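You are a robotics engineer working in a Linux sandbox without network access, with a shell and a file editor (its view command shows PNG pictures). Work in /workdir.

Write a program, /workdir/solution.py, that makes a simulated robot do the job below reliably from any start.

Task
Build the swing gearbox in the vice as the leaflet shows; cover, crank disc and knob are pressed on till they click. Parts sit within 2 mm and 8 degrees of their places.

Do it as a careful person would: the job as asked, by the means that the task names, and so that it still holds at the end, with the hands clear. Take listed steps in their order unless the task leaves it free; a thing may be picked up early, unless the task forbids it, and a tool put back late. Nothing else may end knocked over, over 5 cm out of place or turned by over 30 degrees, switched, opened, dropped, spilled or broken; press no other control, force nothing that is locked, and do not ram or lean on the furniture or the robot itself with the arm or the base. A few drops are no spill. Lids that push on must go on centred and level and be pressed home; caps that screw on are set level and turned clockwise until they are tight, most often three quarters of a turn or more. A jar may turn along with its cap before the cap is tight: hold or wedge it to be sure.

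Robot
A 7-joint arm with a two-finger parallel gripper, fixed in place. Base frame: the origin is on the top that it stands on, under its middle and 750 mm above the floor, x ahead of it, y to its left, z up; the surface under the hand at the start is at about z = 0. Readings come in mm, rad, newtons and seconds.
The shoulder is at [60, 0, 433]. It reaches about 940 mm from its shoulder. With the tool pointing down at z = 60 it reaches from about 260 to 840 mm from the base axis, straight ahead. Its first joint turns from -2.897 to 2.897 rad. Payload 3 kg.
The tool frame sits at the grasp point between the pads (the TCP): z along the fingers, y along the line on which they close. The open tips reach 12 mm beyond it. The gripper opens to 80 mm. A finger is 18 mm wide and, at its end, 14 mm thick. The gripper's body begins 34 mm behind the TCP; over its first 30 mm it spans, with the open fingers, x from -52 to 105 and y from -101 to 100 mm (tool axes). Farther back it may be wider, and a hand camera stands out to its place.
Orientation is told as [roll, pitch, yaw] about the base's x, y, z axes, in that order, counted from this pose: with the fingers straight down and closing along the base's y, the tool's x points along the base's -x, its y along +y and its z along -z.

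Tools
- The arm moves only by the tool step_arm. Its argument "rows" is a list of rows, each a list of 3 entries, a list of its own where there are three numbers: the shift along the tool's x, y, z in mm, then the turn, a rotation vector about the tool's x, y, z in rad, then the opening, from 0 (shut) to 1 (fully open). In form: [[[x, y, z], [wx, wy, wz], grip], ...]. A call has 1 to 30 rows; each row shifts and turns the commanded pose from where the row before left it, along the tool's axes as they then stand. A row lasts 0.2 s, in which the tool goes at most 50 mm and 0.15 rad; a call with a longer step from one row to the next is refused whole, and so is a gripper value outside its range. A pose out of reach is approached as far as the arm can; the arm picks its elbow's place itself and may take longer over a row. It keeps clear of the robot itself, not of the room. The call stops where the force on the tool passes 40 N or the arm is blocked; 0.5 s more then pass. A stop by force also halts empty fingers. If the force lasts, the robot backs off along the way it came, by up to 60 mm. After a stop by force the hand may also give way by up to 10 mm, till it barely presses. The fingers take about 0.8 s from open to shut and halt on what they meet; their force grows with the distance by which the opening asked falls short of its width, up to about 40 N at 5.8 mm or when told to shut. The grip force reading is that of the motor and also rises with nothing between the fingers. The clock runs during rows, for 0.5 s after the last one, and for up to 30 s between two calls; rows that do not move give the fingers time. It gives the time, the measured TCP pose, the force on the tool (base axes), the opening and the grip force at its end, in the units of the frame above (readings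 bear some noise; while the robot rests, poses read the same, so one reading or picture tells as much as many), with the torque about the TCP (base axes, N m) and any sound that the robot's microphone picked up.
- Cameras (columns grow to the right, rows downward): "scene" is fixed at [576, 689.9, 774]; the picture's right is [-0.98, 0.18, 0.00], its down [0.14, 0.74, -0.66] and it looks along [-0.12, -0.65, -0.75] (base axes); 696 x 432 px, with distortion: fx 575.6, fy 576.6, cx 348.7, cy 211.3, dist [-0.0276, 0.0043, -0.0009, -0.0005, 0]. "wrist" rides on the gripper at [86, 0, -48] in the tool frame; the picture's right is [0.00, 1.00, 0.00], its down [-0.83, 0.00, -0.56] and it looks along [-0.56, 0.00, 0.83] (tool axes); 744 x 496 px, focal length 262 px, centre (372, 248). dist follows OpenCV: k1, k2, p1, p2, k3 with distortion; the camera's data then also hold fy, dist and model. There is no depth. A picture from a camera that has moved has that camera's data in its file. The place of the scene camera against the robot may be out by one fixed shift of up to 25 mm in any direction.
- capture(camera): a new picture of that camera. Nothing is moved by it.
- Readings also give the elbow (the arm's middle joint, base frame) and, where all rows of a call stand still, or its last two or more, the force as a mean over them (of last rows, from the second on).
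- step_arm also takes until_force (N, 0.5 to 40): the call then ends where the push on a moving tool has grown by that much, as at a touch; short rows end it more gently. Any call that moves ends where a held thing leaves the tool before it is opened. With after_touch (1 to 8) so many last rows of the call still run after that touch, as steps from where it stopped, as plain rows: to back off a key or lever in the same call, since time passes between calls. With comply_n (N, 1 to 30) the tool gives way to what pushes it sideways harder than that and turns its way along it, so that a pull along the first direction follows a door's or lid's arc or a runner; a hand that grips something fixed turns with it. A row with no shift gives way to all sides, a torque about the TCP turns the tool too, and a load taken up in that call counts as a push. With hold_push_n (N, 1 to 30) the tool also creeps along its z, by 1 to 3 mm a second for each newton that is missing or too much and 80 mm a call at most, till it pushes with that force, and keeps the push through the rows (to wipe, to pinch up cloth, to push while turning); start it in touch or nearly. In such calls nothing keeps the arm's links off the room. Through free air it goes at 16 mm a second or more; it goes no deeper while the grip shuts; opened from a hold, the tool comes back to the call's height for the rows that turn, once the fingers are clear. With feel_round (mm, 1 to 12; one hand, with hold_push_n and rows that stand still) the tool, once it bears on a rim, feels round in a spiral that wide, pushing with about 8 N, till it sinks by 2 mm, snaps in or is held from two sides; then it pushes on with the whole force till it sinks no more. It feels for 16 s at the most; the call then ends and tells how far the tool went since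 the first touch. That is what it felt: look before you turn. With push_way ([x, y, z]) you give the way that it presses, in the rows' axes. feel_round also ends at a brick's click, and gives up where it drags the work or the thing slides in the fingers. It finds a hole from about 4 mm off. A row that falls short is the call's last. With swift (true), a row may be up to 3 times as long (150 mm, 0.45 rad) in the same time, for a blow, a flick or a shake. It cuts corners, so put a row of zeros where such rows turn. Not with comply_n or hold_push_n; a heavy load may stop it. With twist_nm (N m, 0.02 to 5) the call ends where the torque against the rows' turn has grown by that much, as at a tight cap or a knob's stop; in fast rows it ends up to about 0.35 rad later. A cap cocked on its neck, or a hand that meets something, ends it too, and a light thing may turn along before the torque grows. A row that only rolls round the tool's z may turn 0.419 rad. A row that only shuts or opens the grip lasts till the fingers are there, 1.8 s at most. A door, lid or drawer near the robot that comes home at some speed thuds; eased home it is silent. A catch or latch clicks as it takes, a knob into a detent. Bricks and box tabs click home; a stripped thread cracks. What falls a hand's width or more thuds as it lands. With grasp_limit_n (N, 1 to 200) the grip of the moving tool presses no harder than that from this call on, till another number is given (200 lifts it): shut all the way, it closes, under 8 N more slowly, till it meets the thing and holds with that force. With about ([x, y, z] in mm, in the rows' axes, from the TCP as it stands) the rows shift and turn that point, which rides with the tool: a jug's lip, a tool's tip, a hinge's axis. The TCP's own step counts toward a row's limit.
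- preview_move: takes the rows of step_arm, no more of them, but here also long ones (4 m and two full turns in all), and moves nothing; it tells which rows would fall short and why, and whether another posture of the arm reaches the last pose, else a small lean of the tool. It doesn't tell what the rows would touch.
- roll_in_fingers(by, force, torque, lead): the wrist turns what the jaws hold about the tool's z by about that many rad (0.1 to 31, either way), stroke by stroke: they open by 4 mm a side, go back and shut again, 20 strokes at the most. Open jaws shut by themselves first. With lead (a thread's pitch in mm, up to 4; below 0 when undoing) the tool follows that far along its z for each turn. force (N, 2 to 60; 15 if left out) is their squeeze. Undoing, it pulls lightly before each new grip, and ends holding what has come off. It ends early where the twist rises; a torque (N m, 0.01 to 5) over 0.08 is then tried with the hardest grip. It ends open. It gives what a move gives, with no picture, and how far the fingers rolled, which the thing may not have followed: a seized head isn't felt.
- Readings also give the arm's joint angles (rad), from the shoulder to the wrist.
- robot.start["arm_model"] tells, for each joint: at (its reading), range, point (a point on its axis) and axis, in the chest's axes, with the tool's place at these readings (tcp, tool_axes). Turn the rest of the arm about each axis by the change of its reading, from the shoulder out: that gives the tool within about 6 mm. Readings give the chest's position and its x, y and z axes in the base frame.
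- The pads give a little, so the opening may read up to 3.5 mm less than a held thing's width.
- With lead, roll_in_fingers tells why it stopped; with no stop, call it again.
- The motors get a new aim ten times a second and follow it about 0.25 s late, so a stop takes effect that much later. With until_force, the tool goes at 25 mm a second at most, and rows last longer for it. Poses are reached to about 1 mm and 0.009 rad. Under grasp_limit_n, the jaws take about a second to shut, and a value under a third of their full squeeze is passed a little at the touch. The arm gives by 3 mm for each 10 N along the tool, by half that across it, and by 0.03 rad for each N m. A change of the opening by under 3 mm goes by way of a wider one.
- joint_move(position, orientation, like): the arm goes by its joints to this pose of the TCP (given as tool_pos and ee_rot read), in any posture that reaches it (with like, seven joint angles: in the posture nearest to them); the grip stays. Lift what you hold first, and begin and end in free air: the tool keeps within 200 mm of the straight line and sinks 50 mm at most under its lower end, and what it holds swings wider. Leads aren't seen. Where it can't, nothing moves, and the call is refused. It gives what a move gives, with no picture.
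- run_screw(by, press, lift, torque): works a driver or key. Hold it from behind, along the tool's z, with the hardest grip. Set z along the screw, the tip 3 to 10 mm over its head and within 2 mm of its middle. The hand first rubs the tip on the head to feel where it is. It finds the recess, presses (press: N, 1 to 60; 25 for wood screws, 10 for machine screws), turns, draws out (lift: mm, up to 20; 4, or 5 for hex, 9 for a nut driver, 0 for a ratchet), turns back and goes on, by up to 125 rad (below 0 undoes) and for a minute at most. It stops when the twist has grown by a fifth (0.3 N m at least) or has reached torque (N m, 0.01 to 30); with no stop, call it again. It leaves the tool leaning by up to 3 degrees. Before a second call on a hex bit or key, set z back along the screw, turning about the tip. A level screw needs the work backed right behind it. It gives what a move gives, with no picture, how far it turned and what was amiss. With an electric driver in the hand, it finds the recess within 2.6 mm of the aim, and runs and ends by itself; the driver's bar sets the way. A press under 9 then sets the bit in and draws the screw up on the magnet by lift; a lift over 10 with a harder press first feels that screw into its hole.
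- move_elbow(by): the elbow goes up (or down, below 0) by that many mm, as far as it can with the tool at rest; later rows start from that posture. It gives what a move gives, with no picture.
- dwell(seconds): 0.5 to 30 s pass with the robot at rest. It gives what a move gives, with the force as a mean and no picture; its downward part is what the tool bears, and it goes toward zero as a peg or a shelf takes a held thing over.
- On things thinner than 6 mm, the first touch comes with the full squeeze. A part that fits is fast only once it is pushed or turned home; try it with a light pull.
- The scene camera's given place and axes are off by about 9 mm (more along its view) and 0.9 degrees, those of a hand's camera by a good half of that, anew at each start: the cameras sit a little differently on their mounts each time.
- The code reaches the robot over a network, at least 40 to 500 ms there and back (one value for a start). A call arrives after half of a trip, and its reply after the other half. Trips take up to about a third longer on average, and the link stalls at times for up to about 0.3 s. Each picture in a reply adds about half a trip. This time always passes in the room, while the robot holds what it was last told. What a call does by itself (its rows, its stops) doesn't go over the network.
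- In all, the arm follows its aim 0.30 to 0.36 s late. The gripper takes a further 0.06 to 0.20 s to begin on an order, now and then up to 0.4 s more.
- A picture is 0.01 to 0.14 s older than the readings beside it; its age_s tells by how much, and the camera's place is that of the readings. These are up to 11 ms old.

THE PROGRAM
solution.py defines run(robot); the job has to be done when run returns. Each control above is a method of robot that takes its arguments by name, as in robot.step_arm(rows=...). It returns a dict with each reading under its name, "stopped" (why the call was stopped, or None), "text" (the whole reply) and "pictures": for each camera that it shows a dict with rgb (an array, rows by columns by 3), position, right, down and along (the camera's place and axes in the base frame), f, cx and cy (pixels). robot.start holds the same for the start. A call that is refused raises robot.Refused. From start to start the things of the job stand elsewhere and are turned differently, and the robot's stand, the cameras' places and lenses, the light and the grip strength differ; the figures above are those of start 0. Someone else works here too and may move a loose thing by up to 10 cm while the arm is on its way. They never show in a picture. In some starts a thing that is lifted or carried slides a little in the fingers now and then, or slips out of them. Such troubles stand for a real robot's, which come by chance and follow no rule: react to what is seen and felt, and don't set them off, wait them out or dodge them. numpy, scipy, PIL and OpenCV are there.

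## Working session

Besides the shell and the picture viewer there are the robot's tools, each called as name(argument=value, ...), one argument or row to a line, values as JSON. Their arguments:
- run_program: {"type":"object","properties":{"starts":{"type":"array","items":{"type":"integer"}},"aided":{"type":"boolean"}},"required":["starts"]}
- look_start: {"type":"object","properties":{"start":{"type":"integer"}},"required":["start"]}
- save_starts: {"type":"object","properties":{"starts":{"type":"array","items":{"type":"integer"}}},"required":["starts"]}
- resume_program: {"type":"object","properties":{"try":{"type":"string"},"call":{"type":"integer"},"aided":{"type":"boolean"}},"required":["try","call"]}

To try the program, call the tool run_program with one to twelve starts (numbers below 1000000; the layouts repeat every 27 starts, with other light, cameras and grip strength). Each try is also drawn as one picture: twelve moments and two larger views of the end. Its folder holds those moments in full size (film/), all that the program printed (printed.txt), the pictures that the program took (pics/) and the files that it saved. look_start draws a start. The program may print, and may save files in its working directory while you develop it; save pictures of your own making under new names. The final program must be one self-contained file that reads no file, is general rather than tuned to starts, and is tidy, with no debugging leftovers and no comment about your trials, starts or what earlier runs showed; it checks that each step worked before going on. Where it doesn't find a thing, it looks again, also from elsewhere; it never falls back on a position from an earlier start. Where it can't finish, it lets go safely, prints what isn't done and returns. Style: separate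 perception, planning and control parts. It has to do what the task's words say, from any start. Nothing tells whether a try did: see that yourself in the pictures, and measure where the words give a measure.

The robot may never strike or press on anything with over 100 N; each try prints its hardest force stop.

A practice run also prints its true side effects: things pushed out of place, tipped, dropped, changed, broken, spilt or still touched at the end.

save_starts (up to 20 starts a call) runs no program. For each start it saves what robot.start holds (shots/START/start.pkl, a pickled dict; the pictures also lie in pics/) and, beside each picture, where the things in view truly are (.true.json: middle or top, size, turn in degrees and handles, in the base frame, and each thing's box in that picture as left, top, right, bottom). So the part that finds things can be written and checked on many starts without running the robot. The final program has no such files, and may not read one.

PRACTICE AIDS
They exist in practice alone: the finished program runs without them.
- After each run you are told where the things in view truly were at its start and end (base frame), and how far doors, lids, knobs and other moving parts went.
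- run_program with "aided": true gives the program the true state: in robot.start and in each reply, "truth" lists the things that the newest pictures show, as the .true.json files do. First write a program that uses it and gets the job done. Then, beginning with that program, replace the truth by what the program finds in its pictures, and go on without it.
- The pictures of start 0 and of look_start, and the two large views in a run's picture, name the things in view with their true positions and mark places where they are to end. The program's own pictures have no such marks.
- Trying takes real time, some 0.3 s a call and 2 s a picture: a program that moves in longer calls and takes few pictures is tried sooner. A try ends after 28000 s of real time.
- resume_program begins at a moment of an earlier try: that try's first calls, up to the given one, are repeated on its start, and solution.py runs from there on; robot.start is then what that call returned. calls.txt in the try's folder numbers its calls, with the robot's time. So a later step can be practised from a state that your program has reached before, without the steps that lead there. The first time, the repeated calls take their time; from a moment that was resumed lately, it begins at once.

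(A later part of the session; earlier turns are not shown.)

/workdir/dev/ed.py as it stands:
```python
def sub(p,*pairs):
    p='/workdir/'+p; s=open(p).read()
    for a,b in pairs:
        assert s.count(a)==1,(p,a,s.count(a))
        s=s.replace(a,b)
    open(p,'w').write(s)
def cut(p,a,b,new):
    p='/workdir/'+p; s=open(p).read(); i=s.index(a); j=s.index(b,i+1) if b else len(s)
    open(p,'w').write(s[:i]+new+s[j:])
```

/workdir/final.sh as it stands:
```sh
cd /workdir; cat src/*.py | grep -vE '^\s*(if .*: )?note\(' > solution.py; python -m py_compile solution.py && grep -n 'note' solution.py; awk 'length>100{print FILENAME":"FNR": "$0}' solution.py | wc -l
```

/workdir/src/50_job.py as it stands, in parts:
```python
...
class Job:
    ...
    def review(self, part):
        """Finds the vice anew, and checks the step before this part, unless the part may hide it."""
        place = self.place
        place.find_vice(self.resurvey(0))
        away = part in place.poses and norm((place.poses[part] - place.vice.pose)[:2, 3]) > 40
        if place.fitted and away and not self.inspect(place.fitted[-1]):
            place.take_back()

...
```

```bash
cd /workdir && cat src/30_motion.py src/35_grasps.py
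```

```text
# ======================================================================================
# Planning
# ======================================================================================

class Kinematics:
    """The arm's joints, from the model that the robot gives at the start."""

    def __init__(self, start):
        model = start['arm_model']
        chest = shift(*start['chest position'])
        chest[:3, :3] = np.transpose(start['chest axes'])
        self.home = np.array(model['at'])
        self.low, self.high = np.transpose(model['range'])
        self.points = carry(chest, model['point'])
        self.axes = np.array(model['axis']) @ chest[:3, :3].T
        self.axes /= norm(self.axes, axis=1, keepdims=True)
        self.tool = chest @ shift(*model['tcp'])
        tool_axes = chest[:3, :3] @ np.transpose(model['tool_axes'])
        self.tool[:3, :3] = Rotation.from_matrix(tool_axes).as_matrix()

    def forward(self, joints):
        """The tool's pose, a point on each joint's axis, and those axes."""
        links = np.tile(np.eye(4), (7, 1, 1))
        turns = self.axes * (joints - self.home)[:, None]
        links[:, :3, :3] = Rotation.from_rotvec(turns).as_matrix()
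        links[:, :3, 3] = self.points - np.einsum('nij,nj->ni', links[:, :3, :3], self.points)
        links = np.array(list(itertools.accumulate(links, np.matmul)))
        points = np.einsum('nij,nj->ni', links[:, :3, :3], self.points) + links[:, :3, 3]
        return links[-1] @ self.tool, points, np.einsum('nij,nj->ni', links[:, :3, :3], self.axes)

    def solve(self, pose, joints, may_swivel=False):
        """The joints near these that reach the pose; or None."""
        joints, ease = np.array(joints, float), np.array([1, 1, may_swivel, 1, 1, 1, 1])
        for _ in range(30):
            tool, points, axes = self.forward(joints)
            error = np.r_[(pose - tool)[:3, 3] / 1000, tool[:3, :3] @ rotation_between(tool, pose)]
            if abs(error).max() < 1e-4:
                return joints
            jacobian = np.hstack([np.cross(axes, tool[:3, 3] - points) / 1000, axes]).T * ease
            step = np.linalg.solve(jacobian @ jacobian.T + 1e-5 * np.eye(6), error) @ jacobian
            joints += step * min(1, 0.5 / abs(step).max())
        return None

    def follow(self, poses, swivel):
        """The joints along some poses, with the elbow up and swung aside by `swivel`; or None."""
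        bearing = np.degrees(np.arctan2(poses[0][1, 3], poses[0][0, 3]))
        middle = np.degrees(self.low[6] + self.high[6]) / 2
        roll = np.radians(bearing - yaw_of(poses[0]))
        joints, postures = [np.radians(bearing) - swivel, 0.5, swivel, 2.1, 0, 0.7, roll], []
        for pose in poses:
            joints = self.solve(pose, joints)
            if joints is None or postures and abs(joints - postures[-1]).max() > 1:
                return None
            if not postures:
                joints[6] = np.radians(middle + wrapped(np.degrees(joints[6]) - middle))
            postures.append(joints)
        return postures

    def spare(self, joints):
        """How far the joint that is nearest to its limit is from it."""
        return min((joints - self.low).min(), (self.high - joints).min())

    def balls(self, joints):
        """Centres and radii of balls that enclose the elbow, the forearm and the wrist."""
        _, p, a = self.forward(joints)
        balls = [(p[2], 62), (p[3] + 55 * a[3], 72), (p[3] - 55 * a[3], 72), (p[4], 64),
                 (p[6] - 150 * a[6], 58), (p[6] - 75 * a[6], 56)]
        balls += [(p[4] - back * a[4], 62) for back in (180, 240, 300)]
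        balls += [(p[4] - back * a[4] + 72 * a[5], 57) for back in (0, 60, 120, 180)]
        return [np.array(column) for column in zip(*balls)]


def skin(stack, spacing):
    """Points all over a stack of four-cornered cross-sections."""
    def between(a, b):
        return np.linspace(a, b, int(np.ceil(norm(b - a, axis=-1).max() / spacing)) + 1)
    face = between(between(*stack[0][:2]), between(*stack[0][:1:-1])).reshape(-1, 3)
    rings = np.vstack([between(a, b)[1:] for a, b in zip(stack, stack[1:])])
    sides = [between(ring[i - 1], ring[i])[1:] for ring in rings for i in range(4)]
    return np.vstack([face, *sides])


FINGER_SKIN = skin(hand_sections(0)[0], 2.5)
HAND_SKIN = np.vstack([skin(stack, 7) for stack in hand_sections(0)[2:]])
FINGER_CORNERS = hand_sections(0)[0].reshape(-1, 3)
HAND_CORNERS = np.vstack(hand_sections(0)[2:]).reshape(-1, 3)
AMPLE = 12.0        # more room than this is never asked for
HUB = (0, -70, 0)   # over this point of the tray the hand is free to turn
EASY = 0.8          # the greatest strain on the arm where there is a choice
LEAST_SPARE = 0.08  # no joint goes nearer to its limit
CRUISE = 135.0      # a height of the tool at which it clears the gearbox


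def hand_room(tool, opening, scene):
    """The room between the hand and the scene; the hand's body is granted 4 mm extra."""
    finger = FINGER_SKIN + (0, opening / 2, 0)
    points = carry(tool, np.vstack([HAND_SKIN, finger, finger * (1, -1, 1)]))
    distances = distance_to(scene, points, AMPLE + 4)
    distances[:len(HAND_SKIN)] -= 4
    return distances.min()


class Router:
    """Finds postures and ways for the arm that keep it off the scene."""

    def __init__(self, kinematics, tray):
        self.kinematics = kinematics
        self.hub = carry(tray.pose, HUB)
        self.tried = []     # the tool's poses in past grasps; repeating one counts as a strain

    def arm_room(self, joints, scene):
        centres, radii = self.kinematics.balls(joints)
        return (distance_to(scene, centres, 150) - radii).min()

    def posture(self, tools, scene):
        """The least strain with which the arm passes through some poses, and its first joints."""
        least, best = np.inf, None
        for swivel in (0, 0.3, -0.3, 0.6, -0.6, 0.9, -0.9, 1.2, -1.2):
            if abs(swivel) >= least:
                break
            postures = self.kinematics.follow(tools, swivel)
            if postures is None:
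                continue
            room = min(self.arm_room(joints, scene) for joints in postures)
            spare = min(map(self.kinematics.spare, postures))
            strain = abs(swivel) + max(0, 50 - room) / 20 + 5 * max(0, 0.25 - spare)
            if room > AMPLE and spare > LEAST_SPARE and strain < least:
                least, best = strain, postures[0]
        repeats = sum(norm(carry(tool - old, HAND_CORNERS), axis=1).max() < 25
                      for tool in tools for old in self.tried)
        return least + 0.5 * repeats, best

    def strain(self, tools, scene):
        return self.posture(tools, scene)[0]

    def keeps_posture(self, joints, pose, scene):
        """Tells whether the arm can go to a pose close by without changing its posture."""
        joints = self.kinematics.solve(pose, joints)
        return (joints is not None and self.kinematics.spare(joints) > LEAST_SPARE
                and self.arm_room(joints, scene) > AMPLE)

    def route(self, joints, goals, opening, load, scene):
        """The stops (pose, joints) on a free way to the first of some poses that follow closely.

        `load` holds points of the held part, in the tool's frame.
        """
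        def room(posture):
            tool = self.kinematics.forward(posture)[0]
            carried = distance_to(scene, carry(tool, load), AMPLE).min(initial=AMPLE)
            return min(hand_room(tool, opening, scene), self.arm_room(posture, scene), carried)

        def fit_for_stop(posture):
            return posture is not None and self.kinematics.spare(posture) > 0 and room(posture) > 9

        def free(first, last):
            needed = 0.8 * min(room(first), room(last)) - 0.3
            postures = np.linspace(first, last, int(abs(last - first).max() / 0.04) + 3)
            return all(room(posture) > min(needed, needed / 0.8) for posture in postures[1:-1])

        def over(place, height, roll):
            """The stop with the fingers straight down at a place and the last joint at `roll`."""
            bearing = np.degrees(np.arctan2(place[1], place[0]))
            pose = shift(*place[:2], height) @ tool_turn(bearing)
            _, posture = self.posture([pose], scene)
            if posture is None:
                return pose, None
            return pose @ turn(z=np.degrees(roll - posture[6])), np.r_[posture[:6], roll]

        def lifted(pose, posture, height):
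            if height <= pose[2, 3] + 3:
                return []
            higher = shift(z=height - pose[2, 3]) @ pose
            return [(higher, self.kinematics.solve(higher, posture, may_swivel=True))]

        def escape(posture):
            """The stops from a cramped posture to the hub, the first of them found by trial."""
            at_hub, dice = over(self.hub, CRUISE + 20, posture[6]), np.random.default_rng(0)
            for spread in np.linspace(0.02, 0.3, 200) if at_hub[1] is not None else ():
                near = posture + dice.normal(0, spread, 7)
                if fit_for_stop(near) and free(posture, near) and free(near, at_hub[1]):
                    return [(self.kinematics.forward(near)[0], near), at_hub]
            return [at_hub]

        def ways():
            yield []
            for height in (CRUISE - 40, CRUISE, CRUISE + 35, CRUISE + 80):
                up, down = lifted(start, joints, height), lifted(goal, last, height)
                yield up + down
                halfway = (start + goal)[:2, 3] / 2
                yield up + [over(halfway, height, (joints[6] + last[6]) / 2)] + down
                yield up + [over(self.hub, height, posture[6]) for posture in (joints, last)] + down
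            yield escape(joints) + escape(last)[::-1]

        start, goal = self.kinematics.forward(joints)[0], goals[0]
        _, last = self.posture(goals, scene)
        for way in ways() if last is not None else ():
            postures = [joints, *(posture for _, posture in way), last]
            if all(map(fit_for_stop, postures[1:-1])) and all(map(free, postures, postures[1:])):
                return [*way, (goal, last)]
        raise Setback('there is no free way for the arm')


CAMERA = shift(86, 0, -49) @ turn(y=-34.2) @ turn(z=90)     # the wrist camera in the tool's frame


def cautious_scene(tray):
    """What may be in the way while only the tray has been seen."""
    leaflets = [Body(LEAFLET, tray.pose @ shift(x, 172) @ turn(x=LEAFLET_SLOPE))
                for x in (-120, 120)]
    return [tray, Body(VICE, tray.pose), Body(ROOM, tray.pose), Body(STAND, np.eye(4)), *leaflets]


def survey_poses(router, tray, scene, spread=0.0):
    """Poses that show the whole workplace, turned in enough ways to calibrate the camera."""
    wishes = ((0, -60, 270, 270, -20), (40, 110, 240, 270, -10), (150, -30, 230, 165, -22),
              (-20, -90, 190, 90, 4), (-150, -30, 230, 15, -22))
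    poses = []
    for x, y, z, yaw, pitch in wishes:
        eye = tray.pose @ shift(x * (1 + spread), y * (1 + spread), z)
        options = (eye @ turn(z=swing) @ tool_turn(yaw, pitch) @ shift(*-CAMERA[:3, 3])
                   for swing in (0, 15, -15, 30, -30, 50, -50))
        poses += itertools.islice((pose for pose in options
                                   if hand_room(pose, FULL_OPENING, scene) >= AMPLE
                                   and router.strain([pose], scene) < EASY), 1)
    return sorted(poses, key=lambda pose: router.posture([pose], scene)[1][6])


def parking_pose(router, tray, tool, scene):
    """An easy pose high over the tray, turned as little as may be from `tool`."""
    poses = [tray.pose @ shift(*HUB) @ shift(x, -20, 230) @ tool_turn(yaw)
             for x in (0, -100, 100) for yaw in range(0, 360, 45)]
    costs = [router.strain([pose], scene) + norm(rotation_between(tool, pose)) for pose in poses]
    return poses[np.argmin(costs)]


def viewing_pose(router, target, tool, eyes, scene, hiders):
    """A pose not far from `tool` that shows a point from another side than these eyes; or None.

    The hand may lean for it where the point is very near to the robot or very far from it.
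    """
    def direction(eye):
        return (eye - target) / norm(eye - target)

    def option(lean, height, swing, offset):
        pose = (shift(*target[:2]) @ turn(*lean * hinge) @ shift(z=height)
                @ tool_turn(yaw_of(tool) + swing) @ shift(*offset))
        ray = direction(carry(pose, CAMERA[:3, 3]))
        novelty = min([0.75] + [norm(ray - direction(eye)) for eye in eyes])
        way = norm((pose - tool)[:3, 3]) / 300 + norm(rotation_between(tool, pose)) / 2
        return way + height / 40 + abs(lean) / 20 - 8 * novelty, pose

    reach = norm(target[:2])
    hinge = np.cross((0, 0, 1), target) / reach
    leans = (0, 20, 40) if reach < 340 else (0, -20) if reach > 780 else (0,)
    offsets = ((15, 0), (-70, 95), (-70, -95), (-50, 45), (-50, -45), (-45, 0))
    choices = itertools.product(leans, (100, 125, 150, 180), range(0, 360, 30), offsets)
    options = sorted(itertools.starmap(option, choices), key=lambda each: each[0])
    around = target + cylinder(7, (0, 0), None).rims[0]
    for (least, most), (_, pose) in itertools.product(((0.6, 2), (0.3, 0.6), (0, 0.3)), options):
        right, down, along = carry(inv(pose @ CAMERA), target)
        if (max(abs(right), 1.6 * abs(down)) < along
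                and least <= in_sight(around, carry(pose, CAMERA[:3, 3]), hiders).mean() < most
                and hand_room(pose, FULL_OPENING, scene) >= AMPLE
                and router.strain([pose], scene) < EASY):
            return pose
    return None


# ---- Grasps --------------------------------------------------------------------------

APPROACH = 35.0     # the last stretch to a part is straight
SHOVE = 25.0        # how far a part is shoved out of a tight spot
LEAST_ROOM = 0.6
PAD_MIDDLE = 3.5


@dataclass(frozen=True, eq=False)
class Grasp:
    """The poses of the tool and of the part as it is taken, and the fingers' openings."""
    tool: np.ndarray
    part_pose: np.ndarray
    width: float
    opening: float
    for_fitting: bool


def way_in(tool):
    """The poses before a grasp, at it, and after it."""
    return [tool @ shift(z=-APPROACH), tool, shift(z=APPROACH) @ tool]


def best_opening(tool, width, scene):
    """The room on the way in and out with the best opening, and that opening."""
    way = [tool, tool @ shift(z=-12), shift(z=15) @ tool, *way_in(tool)[::2]]
    best = (-np.inf, 0.0)
    for gap in np.minimum((2.5, 4, 6), (FULL_OPENING - width) / 2):
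        room = AMPLE
        for pose in way:
            room = min(room, hand_room(pose, width + 2 * gap, scene))
            if room < LEAST_ROOM:
                return best
        best = max(best, (min(room, gap) + 0.1 * (room + gap), width + 2 * gap))
    return best


def fitting_pose(part, vice, height, offset=(0, 0)):
    """The pose of a held part over its seat. One that leans comes down from that side."""
    aside = part.lean / 25 * max(0, height - part.entries[0] - 2)
    x, y = np.add(part.seat[:2], offset)
    return vice.pose @ shift(x - aside, y, height) @ turn(y=-part.lean)


def fitting_grasp(part, pose, vice, router, scene):
    """A grasp from straight above in which an upright part can be fitted; or None."""
    def hold(spin, rise=0.0):
        return shift(z=part.tips + rise + TIP) @ tool_turn(spin)

    if tilt_of(pose) > 1:
        return None
    spins = range(0, 360, 180 if part.flat_sided else 10)
    ends = {spin: [fitting_pose(part, vice, height) @ hold(spin)
                   for height in (part.lowest, part.hover)] for spin in spins}
    rooms = {spin: hand_room(ends[spin][0], part.width - 1, scene) for spin in spins}
    ends = {spin: router.posture(ends[spin], scene) for spin in spins
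            if rooms[spin] > min(4.5, max(rooms.values()) - 0.2)}
    for rise in (0.0, 0.9, 1.5):
        options = []
        for spin in ends if part.keyed else spins:
            tool = pose @ hold(spin, rise)
            room, opening = best_opening(tool, part.width, scene)
            strain, joints = router.posture(way_in(tool), scene) if room > 0 else (np.inf, None)
            for end in [spin] if part.keyed else ends:
                end_strain, end_joints = ends[end]
                if strain + end_strain < np.inf:
                    merit = (room + 0.3 * min(rooms[end], 6) - 3 * (strain + end_strain)
                             - 0.2 * abs(joints[6] - end_joints[6]))
                    part_pose = pose @ turn(z=spin - end)
                    options.append((merit, Grasp(tool, part_pose, part.width, opening, True)))
        if options:
            return max(options, key=lambda option: option[0])[1]
    return None


def pinch(part, hold):
    """The width of a part between the pads in a hold, and the length along which they touch."""
    heights = np.arange(0.25, part.shape.high[2], 0.5)
    x, _, z = carry(inv(hold), heights[:, None] * (0, 0, 1)).T
    inside = 9 - np.max([abs(x), abs(z - PAD_MIDDLE), 0.57 * (abs(x) + z - PAD_MIDDLE)], axis=0)
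    centres, halves = part.shape.centres.T, part.shape.halves.T
    spanned = abs(heights[:, None] - centres[2]) < halves[2]
    widths = np.max(2 * (centres[1] + halves[1]) * spanned, axis=1)
    width = widths[inside > -2].max(initial=0)
    return width, 0.5 * np.sum((inside > 1.5) & (widths == width))


PITCHES = np.array([tool_turn(0, pitch) for pitch in range(-60, 47, 2)])


def setting_down(part, held):
    """The cost and the tool's pose over the table that leave a held part most nearly upright."""
    ups = PITCHES[:, 2, :3]
    touching = np.max(-ups @ carry(held, part.shape.points).T, axis=1)
    heights = np.max([touching, np.max(-ups @ FINGER_CORNERS.T, axis=1) + 1,
                      np.max(-ups @ HAND_CORNERS.T, axis=1) + 9], axis=0)
    rising = ups @ held[:3, 2]
    tilts = np.degrees(np.arccos(np.clip(abs(rising) if part.reversible else rising, -1, 1)))
    costs = tilts + 2 * (heights - touching) ** 2 + 2 * (heights - touching) + 1 + ups[:, 2]
    return costs.min(), shift(z=heights[costs.argmin()]) @ PITCHES[costs.argmin()]


def at_rest(body, floor):
    """The pose of a body once it has tipped onto its nearest end or side, on a floor this high."""
    tilt, hinge = tilt_of(body.pose), np.cross((0, 0, 1), body.pose[:3, 2])
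    hinge *= (90 * round(tilt / 90) - tilt) / (norm(hinge) + 1e-9)
    pivot = shift(*min(body.points, key=lambda point: point[2]))
    tipped = body.at(nudged(body.pose, pivot, (0, 0, 0, *hinge)))
    return shift(z=floor - tipped.points[:, 2].min()) @ tipped.pose


def cheapest_grasp(options, body, router, scene):
    """The best of some (cost, tool's pose, width) that hand and arm have room for; or None."""
    tips = [carry(tool, (FINGER_CORNERS[:12] + (0, width / 2 + 2.5, 0)) * (1, side, 1))
            for _, tool, width in options for side in (1, -1)]
    roomy = distance_to(scene, np.reshape(tips, (-1, 24, 3)), 1).min(1) >= LEAST_ROOM
    best, least = None, np.inf
    for cost, tool, width in sorted(itertools.compress(options, roomy), key=lambda each: each[0]):
        if cost > least - 2:
            break
        room, opening = best_opening(tool, width, [*scene, body])
        if room > 0 and cost + 8 / room < least and router.strain(way_in(tool), scene) < 1.3:
            best, least = Grasp(tool, body.pose, width, opening, False), cost + 8 / room
    return best


def turning_grasp(part, pose, vice, router, scene, level=False):
    """The grasp in which a part can be set down most nearly upright; or None.

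    With `level`, the fingers close on a part that lies on its side from the same height.
    """
    if not part.flat_sided:
        axis, tilt = pose[:3, 2], tilt_of(pose)
        towards = np.degrees(np.arctan2(axis[1], axis[0]))
        spin = 0 if 5 < tilt < 175 else (yaw_of(vice.pose) - towards) * np.sign(axis[2])
        pose = shift(*pose[:3, 3]) @ turn(z=towards) @ turn(y=tilt) @ turn(z=spin)
    spins = [pose @ turn(z=spin) for spin in range(0, 360, 180 if part.flat_sided or level else 15)]
    options = []
    for pitch in range(-180, 180, 4):
        turns = np.array(spins) @ tool_turn(0, pitch)
        frames = np.array(spins)[(turns[:, 2, 2] < -0.45) & (abs(turns[:, 2, 1]) < 0.45)]
        places = itertools.product(np.arange(-6, part.shape.high[2] + 7, 2.5), (0, 2.5, 5, 7))
        for height, aside in places if len(frames) else ():
            pads = shift(-aside * np.sign(pitch), 0, height) @ tool_turn(0, pitch)
            hold = pads @ shift(z=-PAD_MIDDLE)
            width, length = pinch(part, hold)
            tools = frames @ hold
            tools = tools[np.min(tools[:, 2, :3] @ HAND_CORNERS.T + tools[:, 2, 3:], axis=1) > 5]
            if len(tools) and length >= min(4, part.shape.high[2] / 3):
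                cost = setting_down(part, inv(hold))[0] + 40 / length
                options += [(cost + 4 * tool[2, 2], tool, width) for tool in tools]
    return cheapest_grasp(options, Body(part.shape, pose), router, scene)


def freeing_grasp(part, pose, router, scene):
    """Any firm grasp, across a part or end on, that gets it out of a tight spot; or None."""
    body, options = Body(part.shape, pose), []
    across = [(pose @ turn(z=spin))[:3, 1] for spin in range(0, 360, 90 if part.flat_sided else 10)]
    closings = [line for line in (pose[:3, 2], -pose[:3, 2], *across) if abs(line[2]) < 0.6]
    for line, pitch, aside in itertools.product(closings, range(-45, 46, 15), range(-6, 7, 3)):
        yaw, slope = np.degrees([np.arctan2(-line[0], line[1]), np.arcsin(line[2])])
        attitude = turn(z=yaw) @ turn(x=slope) @ tool_turn(0, pitch)
        frame = shift(*body.middle) @ attitude @ shift(aside)
        x, y, z = carry(inv(frame), body.points).T
        for bite in (2.2, 4, 6, 8, 11, 14) if abs(x).min() < 7 else ():
            tips = z[abs(x) < 7].min() + bite
            near, firm = (y[(abs(x) < 9 + margin) & (z < tips + margin)] for margin in (1.5, -2))
            if np.ptp(firm) > max(np.ptp(near) - 0.2, 2.5):
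                tool = frame @ shift(0, (near.min() + near.max()) / 2, tips - TIP)
                options.append((20 / bite + abs(aside) / 2 + 8 * tool[2, 2], tool, np.ptp(near)))
    return cheapest_grasp(options, body, router, scene)


def shoving_stroke(part, pose, router, scene):
    """Poses in which the shut fingers come down by a part and shove it into the open; or None."""
    def openness(frame):
        ring = carry(frame, cylinder(20, (3, 18), None, at=(SHOVE, 0)).rims[:2])
        return distance_to(scene, ring + (0, 0, 3), 6).mean()

    body = Body(part.shape, pose)
    foot = shift(*body.middle[:2], body.points[:, 2].min())
    up = shift(z=np.ptp(body.points[:, 2]) + 25)
    fingers = np.vstack([FINGER_SKIN, FINGER_SKIN * (1, -1, 1)])
    frames = [foot @ turn(z=way) for way in range(0, 360, 10)]
    for frame in sorted(frames, key=openness, reverse=True):
        points = carry(inv(frame), body.points)
        trail = [points + (length, 0, 1.5) for length in np.linspace(4, SHOVE, 6)]
        if distance_to(scene, carry(frame, trail), 1).min() < -2.5:
            continue
        for aside, pitch, rise, yaw in itertools.product(
                (0, 5, -5, 10, -10), (0, -20, 20), (1.5, 6.5), (90, 270, 0, 180)):
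            tool = shift(y=aside) @ tool_turn(yaw, pitch) @ shift(z=-TIP)
            tool = shift(z=rise - carry(tool, fingers)[:, 2].min()) @ tool
            x, y, z = carry(tool, fingers).T
            low = z < points[:, 2].max() - 1
            if not (low & (abs(y) < 1.5)).any():
                continue
            start, end = (frame @ shift(points[:, 0].min() - x[low].max() + length) @ tool
                          for length in (-2.5, SHOVE))
            stroke = [up @ start, start, (start + end) / 2, end, up @ end]
            if (all(hand_room(each, 0, scene) > LEAST_ROOM for each in np.roll(stroke, -1, axis=0))
                    and router.strain(stroke, scene) < EASY):
                return stroke
    return None


def free_spot(part, held, tray, router, scene):
    """The tool's pose that sets a held part down before the tray, with room to take it anew."""
    tilt, down = setting_down(part, held)
    holds = [down, shift(z=20) @ PITCHES[0], shift(z=36) @ PITCHES[-1]] if tilt > 45 else [down]
    least, best = np.inf, None
    places = itertools.product((-220, -170, -250), (0, -70, 70, -140, 140, -210, 210))
    for (y, x), yaw in itertools.product(places, range(0, 360, 45)):
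        frame = tray.pose @ shift(x, y) @ turn(z=yaw)
        tools = frame @ holds
        if (least > 0.2 and all(norm((body.pose - frame)[:2, 3]) > 65 for body in scene)
                and all(hand_room(shift(z=AMPLE) @ tool, FULL_OPENING, scene) > AMPLE - 2
                        for tool in tools)):
            strain = max(router.strain(way_in(tool)[::-1], scene) for tool in tools)
            if strain < least:
                least, best = strain, tools[0]
    if best is None:
        raise Setback('there is no free spot on the table')
    note('free spot', least, (inv(tray.pose) @ best)[:2, 3], yaw_of(inv(tray.pose) @ best))
    return best
```

```bash
cd /workdir && cat src/20_views.py src/40_arm.py
```

```text
# ======================================================================================
# Perception
# ======================================================================================

@dataclass(frozen=True, eq=False)
class View:
    """A picture, as the logarithm of its colours, with the poses of its camera and the tool."""
    image: np.ndarray
    camera: np.ndarray
    focal: float
    centre: tuple
    tool: np.ndarray
    opening: float

    @classmethod
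    def of(cls, picture, tool, opening):
        camera = shift(*picture['position'])
        axes = np.column_stack([picture[axis] for axis in ('right', 'down', 'along')])
        camera[:3, :3] = Rotation.from_matrix(axes).as_matrix()
        image = np.log(np.asarray(picture['rgb'], np.float32) + 10)
        centre = (picture['cx'] - 0.5, picture['cy'] - 0.5)
        return cls(image, camera, picture['f'], centre, tool, opening)

    def corrected(self, mount, cast):
        return replace(self, camera=self.camera @ mount, image=self.image - np.float32(cast))

    @property
    def eye(self):
        return self.camera[:3, 3]

    @cached_property
    def tones(self):
        """Redness, blueness and brightness of each pixel."""
        red, green, blue = cv2.split(cv2.GaussianBlur(self.image, (0, 0), 0.6))
        return cv2.merge([red - green, blue - green, green])

    @cached_property
    def clear(self):
        """Tells for each pixel whether it is off the picture's border and off the hand."""
        mask = np.pad(np.ones(np.subtract(self.image.shape[:2], 4), np.uint8), 2)
        for stack in hand_sections(self.opening)[:3]:
            for piece in zip(stack, stack[1:]):
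                corners = np.vstack(piece)
                fill_hull(mask, self.project(carry(self.tool, corners)), 0)
        return cv2.erode(mask, np.ones((7, 7), np.uint8))

    def project(self, points):
        """The pixels of these points; NaN for those behind the camera."""
        local = (points - self.eye) @ self.camera[:3, :3]
        depth = np.where(local[..., 2:] > 5, local[..., 2:], np.nan)
        return self.focal * local[..., :2] / depth + self.centre

    def rays(self, pixels):
        local = np.column_stack([(pixels - self.centre) / self.focal, np.ones(len(pixels))])
        return local / norm(local, axis=1, keepdims=True) @ self.camera[:3, :3].T


def sample(image, pixels, method=cv2.INTER_NEAREST):
    """The image's values at a grid of pixels; zero outside it."""
    grid = np.nan_to_num(pixels, nan=-9).clip(-9, 9999).astype(np.float32)
    return cv2.remap(image, grid, None, method)


def fill_hull(image, pixels, value):
    pixels = pixels[~np.isnan(pixels[:, 0])]
    if len(pixels):
        cv2.fillConvexPoly(image, cv2.convexHull(np.int32(16 * pixels)), value, shift=4)


# ---- The large things, from a map of the table ---------------------------------------

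class TableMap:
    """The views laid flat on a grid in the xy plane of a frame, where no known body hides it."""
    CELL = 4

    def __init__(self, views, frame, reach, bodies=()):
        self.frame = frame
        self.grid = np.mgrid[-reach[0]:reach[0]:self.CELL, -reach[1]:reach[1]:self.CELL, :1].T[0]
        self.points = carry(frame, self.grid)
        tones, self.seen = [], []
        for view in views:
            pixels = view.project(self.points)
            open_to_view = in_sight(self.points.reshape(-1, 3), view.eye, bodies)
            tones.append(sample(view.tones, pixels))
            self.seen.append(sample(view.clear, pixels) * open_to_view.reshape(pixels.shape[:2]))
        self.redness, self.blueness, _ = np.moveaxis(tones, -1, 0)

    def share(self, votes):
        """For each cell, the share of the views that see it and vote for it."""
        return np.float32(np.sum(votes * self.seen, 0) / np.maximum(np.sum(self.seen, 0), 1))

    def best_match(self, layer, stencil, yaws):
        """The score and the pose at which a stencil of (xs, ys, weight) rectangles fits best."""
        def match(yaw):
            middle = 260 // self.CELL
            window = np.zeros((2 * middle + 1,) * 2, np.float32)
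            for xs, ys, weight in stencil:
                corners = carry(turn(z=yaw), list(itertools.product(xs, ys, [0])))
                fill_hull(window, corners[:, :2] / self.CELL + middle, weight)
            scores = cv2.filter2D(layer, -1, window / np.sum(window > 0))
            _, score, _, (column, row) = cv2.minMaxLoc(scores)
            return score, yaw, row, column

        _, rough, _, _ = max(map(match, yaws))
        score, yaw, row, column = max(map(match, range(rough - 4, rough + 5)))
        return score, self.frame @ shift(*self.grid[row, column]) @ turn(z=yaw)


def find_tray(views):
    """The rough pose of the tray, from its green floor amid the wood; None if it isn't seen."""
    table = TableMap(views, shift(500, 0, TRAY_FLOOR), (500, 700))
    green = table.share((table.redness < -0.08) & (table.blueness < 0.02))
    wood = table.share(table.redness > 0.07)
    stencil = [(*np.outer(TRAY_INSIDE, (-1, 1)), 1)]
    score, pose = table.best_match(green - wood, stencil, range(0, 180, 6))

    def likeness(pose):
        """The wheel lies at one end of the tray, and the robot stands before it."""
        at_wheel = norm(table.points - carry(pose, WHEEL.rack), axis=-1) < 55
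        return min(table.share(table.redness > 0.5)[at_wheel].sum() / 6, 2) + (inv(pose)[1, 3] < 0)

    if score < 0.3:
        return None
    return max((pose @ shift(z=-TRAY_FLOOR) @ turn(z=flip) for flip in (0, 180)), key=likeness)


def find_obstacles(views, tray):
    """The room, the robot's stand, the leaflet, and other large things on the table."""
    def other_than_wood(table):
        return table.share(table.redness - table.blueness < 0.25)

    known = [Body(ROOM, tray.pose), Body(STAND, np.eye(4))]
    table = TableMap(views, tray.pose @ shift(y=225), (480, 105))
    stencil = [((-210, 210), (4, 16), 1), ((-210, 210), (-16, 0), -1)]
    score, foot = table.best_match(other_than_wood(table), stencil, range(-16, 17, 4))
    if score < 0.5:
        raise Setback('the leaflet is not seen')
    known.append(Body(LEAFLET, foot @ turn(x=LEAFLET_SLOPE)))

    table = TableMap(views, tray.pose, (560, 300), [tray, *known])
    covered = np.uint8(other_than_wood(table) > 0.9)
    heaps = cv2.morphologyEx(covered, cv2.MORPH_OPEN, np.ones((8, 8)))
    count, labels = cv2.connectedComponents(heaps)
    for label in range(1, count):
        cells = table.grid[labels == label]
        xs, ys, _ = zip(cells.min(0) - 15, cells.max(0) + 15)
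        known.append(Body(Shape([box(xs, ys, (0, HEAP_HEIGHT), None, 30)]), tray.pose))
    return known


# ---- Exact poses, from edges ---------------------------------------------------------

def outline(shape, eye):
    """Points on the edges that a shape shows to an eye in its frame, and the edges' directions."""
    edges = [(mark.rims[0], np.cross((0, 0, 1), mark.rims[2])) for mark in shape.marks]
    for solid in shape.outlined:
        bottom, top, normals = solid.rims
        along = np.cross((0, 0, 1), normals)
        side_shows = np.sum(np.cross(along, top - bottom) * (eye - top), axis=1) > 0
        for rim, face_shows in ((top, eye[2] > top[0, 2]), (bottom, eye[2] < bottom[0, 2])):
            edges.append((rim[side_shows != face_shows], along[side_shows != face_shows]))
        for i in np.flatnonzero(side_shows != np.roll(side_shows, 1)):
            line = np.linspace(bottom[i], top[i], int(solid.half[2] * 1.3) + 2)[1:-1]
            edges.append((line, np.tile((0, 0, 1.0), (len(line), 1))))
    return [np.vstack(column) for column in zip(*edges)]


@dataclass
class Edges:
    """Points of a body's outline, where a view shows them, and how many were looked for."""
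    points: np.ndarray
    pixels: np.ndarray
    normals: np.ndarray
    sought: int

    def misses(self, view, pose):
        return np.sum((view.project(carry(pose, self.points)) - self.pixels) * self.normals, 1)


def match_edges(view, body, scene, reach):
    """Looks across a body's outline, `reach` pixels to each side, for the sharpest change."""
    points, directions = outline(body.shape, carry(inv(body.pose), view.eye))
    placed = carry(body.pose, points)
    pixels = view.project(placed)
    along = view.project(carry(body.pose, points + 0.1 * directions)) - pixels
    shown = (sample(view.clear, pixels[None])[0] > 0) & in_sight(placed, view.eye, [body, *scene])
    points, pixels, along = points[shown], pixels[shown], along[shown]
    if not shown.any():
        return Edges(points, pixels, along, 0)
    along /= norm(along, axis=1, keepdims=True) + 1e-9
    normals = along[:, ::-1] * (1, -1)
    offsets = np.arange(-reach - 1, reach + 1.01, 0.25)
    across = pixels[:, None] + offsets[:, None] * normals[:, None]
    profiles = np.mean([np.exp(sample(view.image, across + side * along[:, None], cv2.INTER_CUBIC))
                        for side in (-1, 0, 1)], axis=0)
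    level = np.median(profiles, axis=(1, 2))[:, None]
    change = norm(profiles[:, 4:] - profiles[:, :-4], axis=2) / level
    before, here, after = change[:, :-2], change[:, 1:-1], change[:, 2:]
    offsets = offsets[3:-3]
    strength = here * (here > before) * (here >= after) * np.exp(-0.5 * (offsets / reach) ** 2)
    strength *= sample(view.clear, across[:, 3:-3])
    summits = offsets + 0.125 * (before - after) / np.minimum(before - 2 * here + after, -1e-6)
    pixels = pixels + summits[np.arange(len(pixels)), strength.argmax(1)][:, None] * normals
    found = strength.max(1) > 0.09
    return Edges(points[found], pixels[found], normals[found], len(points))


def fit_edges(views, bodies, scene, slack, reaches, mount_slack=0.0, axes=np.eye(4)):
    """Moves the bodies, and perhaps the camera on its mount, until their outlines match.

    A slack tells how far each of the three shifts and turns (in `axes`) may plausibly go.
    Gives the moved bodies, the share of each one's outline that is seen, and the mount's pose.
    """
    slacks = np.array([*[slack] * len(bodies), np.broadcast_to(mount_slack, 6)], float)
    frames = [shift(*(body.middle - axes[:3, 3])) @ axes for body in bodies]
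    pairs = list(itertools.product(range(len(bodies)), range(len(views))))

    def state(amounts):
        motions = slacks.copy()
        motions[slacks > 0] *= amounts
        mount = nudged(np.eye(4), np.eye(4), motions[-1])
        return ([body.at(nudged(body.pose, *how)) for body, *how in zip(bodies, frames, motions)],
                [replace(view, camera=view.camera @ mount) if slacks[-1].any() else view
                 for view in views], mount)

    def misses(amounts, edges):
        moved, seen, _ = state(amounts)
        return [each.misses(seen[v], moved[b].pose) for (b, v), each in zip(pairs, edges)]

    amounts = np.zeros(np.count_nonzero(slacks))
    for reach in reaches:
        moved, seen, _ = state(amounts)
        edges = [match_edges(seen[v], moved[b], [*scene, *moved], reach) for b, v in pairs]
        amounts = least_squares(lambda x: np.concatenate([*misses(x, edges), 0.3 * x]), amounts,
                                loss='cauchy', f_scale=reach / 4, x_scale='jac', max_nfev=12).x
    close = np.reshape([np.sum(abs(miss) < 0.8) for miss in misses(amounts, edges)],
                       (len(bodies), -1))
    sought = np.reshape([each.sought for each in edges], close.shape)
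    moved, _, mount = state(amounts)
    return moved, close.sum(1) / np.maximum(sought.sum(1), 10), mount


def calibrate(views, tray_pose):
    """The tray, the vice, and how the wrist camera sits on its mount."""
    mount_slack = (4, 4, 4, 0.6, 0.6, 0.6)
    fixtures = Body(Shape(TRAY.solids + VICE.solids, TRAY.marks + VICE.marks, 0), tray_pose)
    [fixtures], _, rough = fit_edges(views, [fixtures], [], (8, 8, 0, 0, 0, 2),
                                     (16, 10, 6, 4, 3), mount_slack)
    views = [view.corrected(rough, 0) for view in views]
    bodies = [Body(TRAY, fixtures.pose), Body(VICE, fixtures.pose),
              Body(COVER.shape, fixtures.pose @ shift(*COVER.rack))]
    (tray, vice, _), shares, fine = fit_edges(views, bodies, [], (8, 8, 0.5, 0, 0, 2),
                                              (2, 2, 1.5), mount_slack)
    if min(shares[:2]) < 0.7:
        raise Setback('the edges of the tray and the vice are not seen clearly')
    return tray, vice, rough @ fine


# ======================================================================================
# Control
# ======================================================================================

class Arm:
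    """Gives the robot its orders and keeps its latest readings."""

    def __init__(self, robot):
        self.robot = robot
        self.readings = robot.start
        self.aim = self.tool
        self.grip = min(1.0, self.opening / FULL_OPENING)

    @property
    def tool(self):
        pose = shift(*self.readings['tool_pos'])
        pose[:3, :3] = Rotation.from_euler('xyz', self.readings['ee_rot']).as_matrix()
        return pose @ FINGERS_DOWN

    @property
    def joints(self):
        return np.array(self.readings['joint angles'])

    @property
    def opening(self):
        return self.readings['grip_width']

    @property
    def force(self):
        return np.array(self.readings.get('mean force', self.readings['ft_force']))

    def heard(self, sound):
        """Tells whether the microphone picked up this sound during the latest move."""
        return any('heard:' in line and sound in line for line in self.readings['text'].split('\n'))

    def view(self, camera):
        picture = self.robot.capture(camera=camera)['pictures'][camera]
        return View.of(picture, self.tool, self.opening)

    def jump(self, pose, joints=None):
        """Goes to a pose by the joints, which ends nearer to it than a straight move."""
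        angles = Rotation.from_matrix((pose @ FINGERS_DOWN)[:3, :3]).as_euler('xyz')
        like = self.joints if joints is None else joints
        self._order(self.robot.joint_move, pose, position=pose[:3, 3].tolist(),
                    orientation=angles.tolist(), like=like.tolist())

    def settle(self, pose):
        """Goes to a pose close by, once more if it misses it by much."""
        for _ in range(2):
            self.jump(pose)
            if norm((pose - self.tool)[:3, 3]) < 0.6 or norm(self.force) > 3:
                break

    def slide(self, pose, step=15.0, touch=None):
        """Goes straight to a pose, or till the force has grown by `touch`: then gives True."""
        start, travel = self.aim, (pose - self.aim)[:3, 3]
        rotation = rotation_between(start, pose)
        count = int(np.clip(np.ceil(max(norm(travel) / step, norm(rotation) / 0.05)), 1, 30))
        frames = [start @ turn(*np.degrees(rotation) * i / count) for i in range(count)]
        rows = [[(travel @ frame[:3, :3] / count).tolist(), (rotation / count).tolist(), self.grip]
                for frame in frames]
        guard = {'until_force': touch} if touch else {}
        return self._order(self.robot.step_arm, pose, rows=rows, **guard)

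    def is_held_down(self):
        """Tries with a light pull whether the thing in the fingers is fast."""
        start = self.tool
        for rise in (1, 2, 3):
            self.jump(shift(z=rise) @ start)
            if self.force[2] < -2.5:
                self.jump(start)
                return True
        return False

    def set_opening(self, opening, squeeze=200.0):
        """Moves the fingers. If they jam as they spread, they draw back, and it gives False."""
        opening = np.clip(opening, 0, FULL_OPENING)
        if self.grip and abs(opening - self.opening) < 1:
            return True
        self.grip = float(opening / FULL_OPENING)
        rows = [[[0, 0, 0], [0, 0, 0], self.grip]] * 2
        for _ in range(2):
            self._order(self.robot.step_arm, self.aim, rows=rows, grasp_limit_n=squeeze)
            if self.opening > opening - 1.5:
                return True
        self.set_opening(self.opening - 6)
        return False

    def _order(self, control, aim, **arguments):
        """Runs one of the robot's controls; tells whether it ended at a touch, as asked."""
        try:
            self.readings = control(**arguments)
        except self.robot.Refused as refusal:
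            raise Refusal(f'the robot refused a move: {refusal}') from refusal
        stopped = self.readings['stopped']
        self.aim = self.tool if stopped else aim
        if self.heard('pop'):
            raise Pop('something was heard to pop off')
        if stopped and 'as was asked' not in stopped:
            raise Setback(stopped.split(';')[0])
        return bool(stopped)
```

```bash
cd /workdir && cat > /tmp/a.py <<'EOF'
from ed import *
sub('src/50_job.py', ('"""Finds the vice anew, and checks the step before this part, unless the part may hide it."""', '"""Finds the vice anew and checks the step before this part, unless the part hides it."""'))
EOF
./py /tmp/a.py; sh final.sh; md5sum solution.py; cp solution.py dev/final_052.py; ls dev runs | head -150 | tr '\n' ' '
```

```text
0
84b98b1373c1e97b7a05ace002c284ce  solution.py
dev: ba0.pkl ba0.py ba1.pkl ba1.py ba2.py col.pkl collect.py crop.py drops.py drops2.py e1.py ed.py final_052.py fk.py g.py hand0.py layouts.py lib.py mkplaces.py mont.py ov.py ov1.py ov2.py places.pkl pose_disc.pkl pose_gear.pkl pose_knob.pkl resume.py spy.py t1.py t_base.py t_bg.py t_cal.py t_cam.py t_case.py t_col.py t_cov.py t_dims.py t_edge.py t_find.py t_got.py t_got2.py t_in.py t_insp.py t_land.py t_leaf.py t_loc.py t_mc.py t_moved.py t_n2.py t_n3.py t_n4.py t_near.py t_obs.py t_pics.py t_plan.py t_pose.py t_poses.py t_r.py t_rack.py t_ref.py t_rs.py t_sag.py t_show.py t_slip.py t_spot.py t_spot2.py t_spots.py t_stock.py t_sum.py t_tone.py t_tray.py t_true.py t_v2.py t_vice.py t_view.py true.pkl x_drag.py xlib.py  runs: 003_start25 004_start4 005_start16 006_start16 007_start11 007_start12 007_start16 007_start25 008_start0 009_start0 010_start0 011_start0 012_start0 013_start0 014_start0 015_start0 016_start1 016_start19 016_start2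 016_start9 017_start10 017_start11 017_start13 017_start14 017_start19 017_start20 017_start21 017_start22 017_start25 017_start4 017_start5 017_start8 018_start0 018_start14 019_start0 019_start14 020_start0 020_start1 020_start14 020_start2 021_start14 022_start14 023_start14 024_start14 025_start14 026_start1 027_start0 027_start1 027_start2 027_start4 027_start5 027_start9 028_start0 029_start1 029_start2 029_start3 029_start5 029_start6 029_start9 030_start10 030_start11 030_start12 030_start13 030_start15 030_start16 030_start17 030_start18 030_start7 
```

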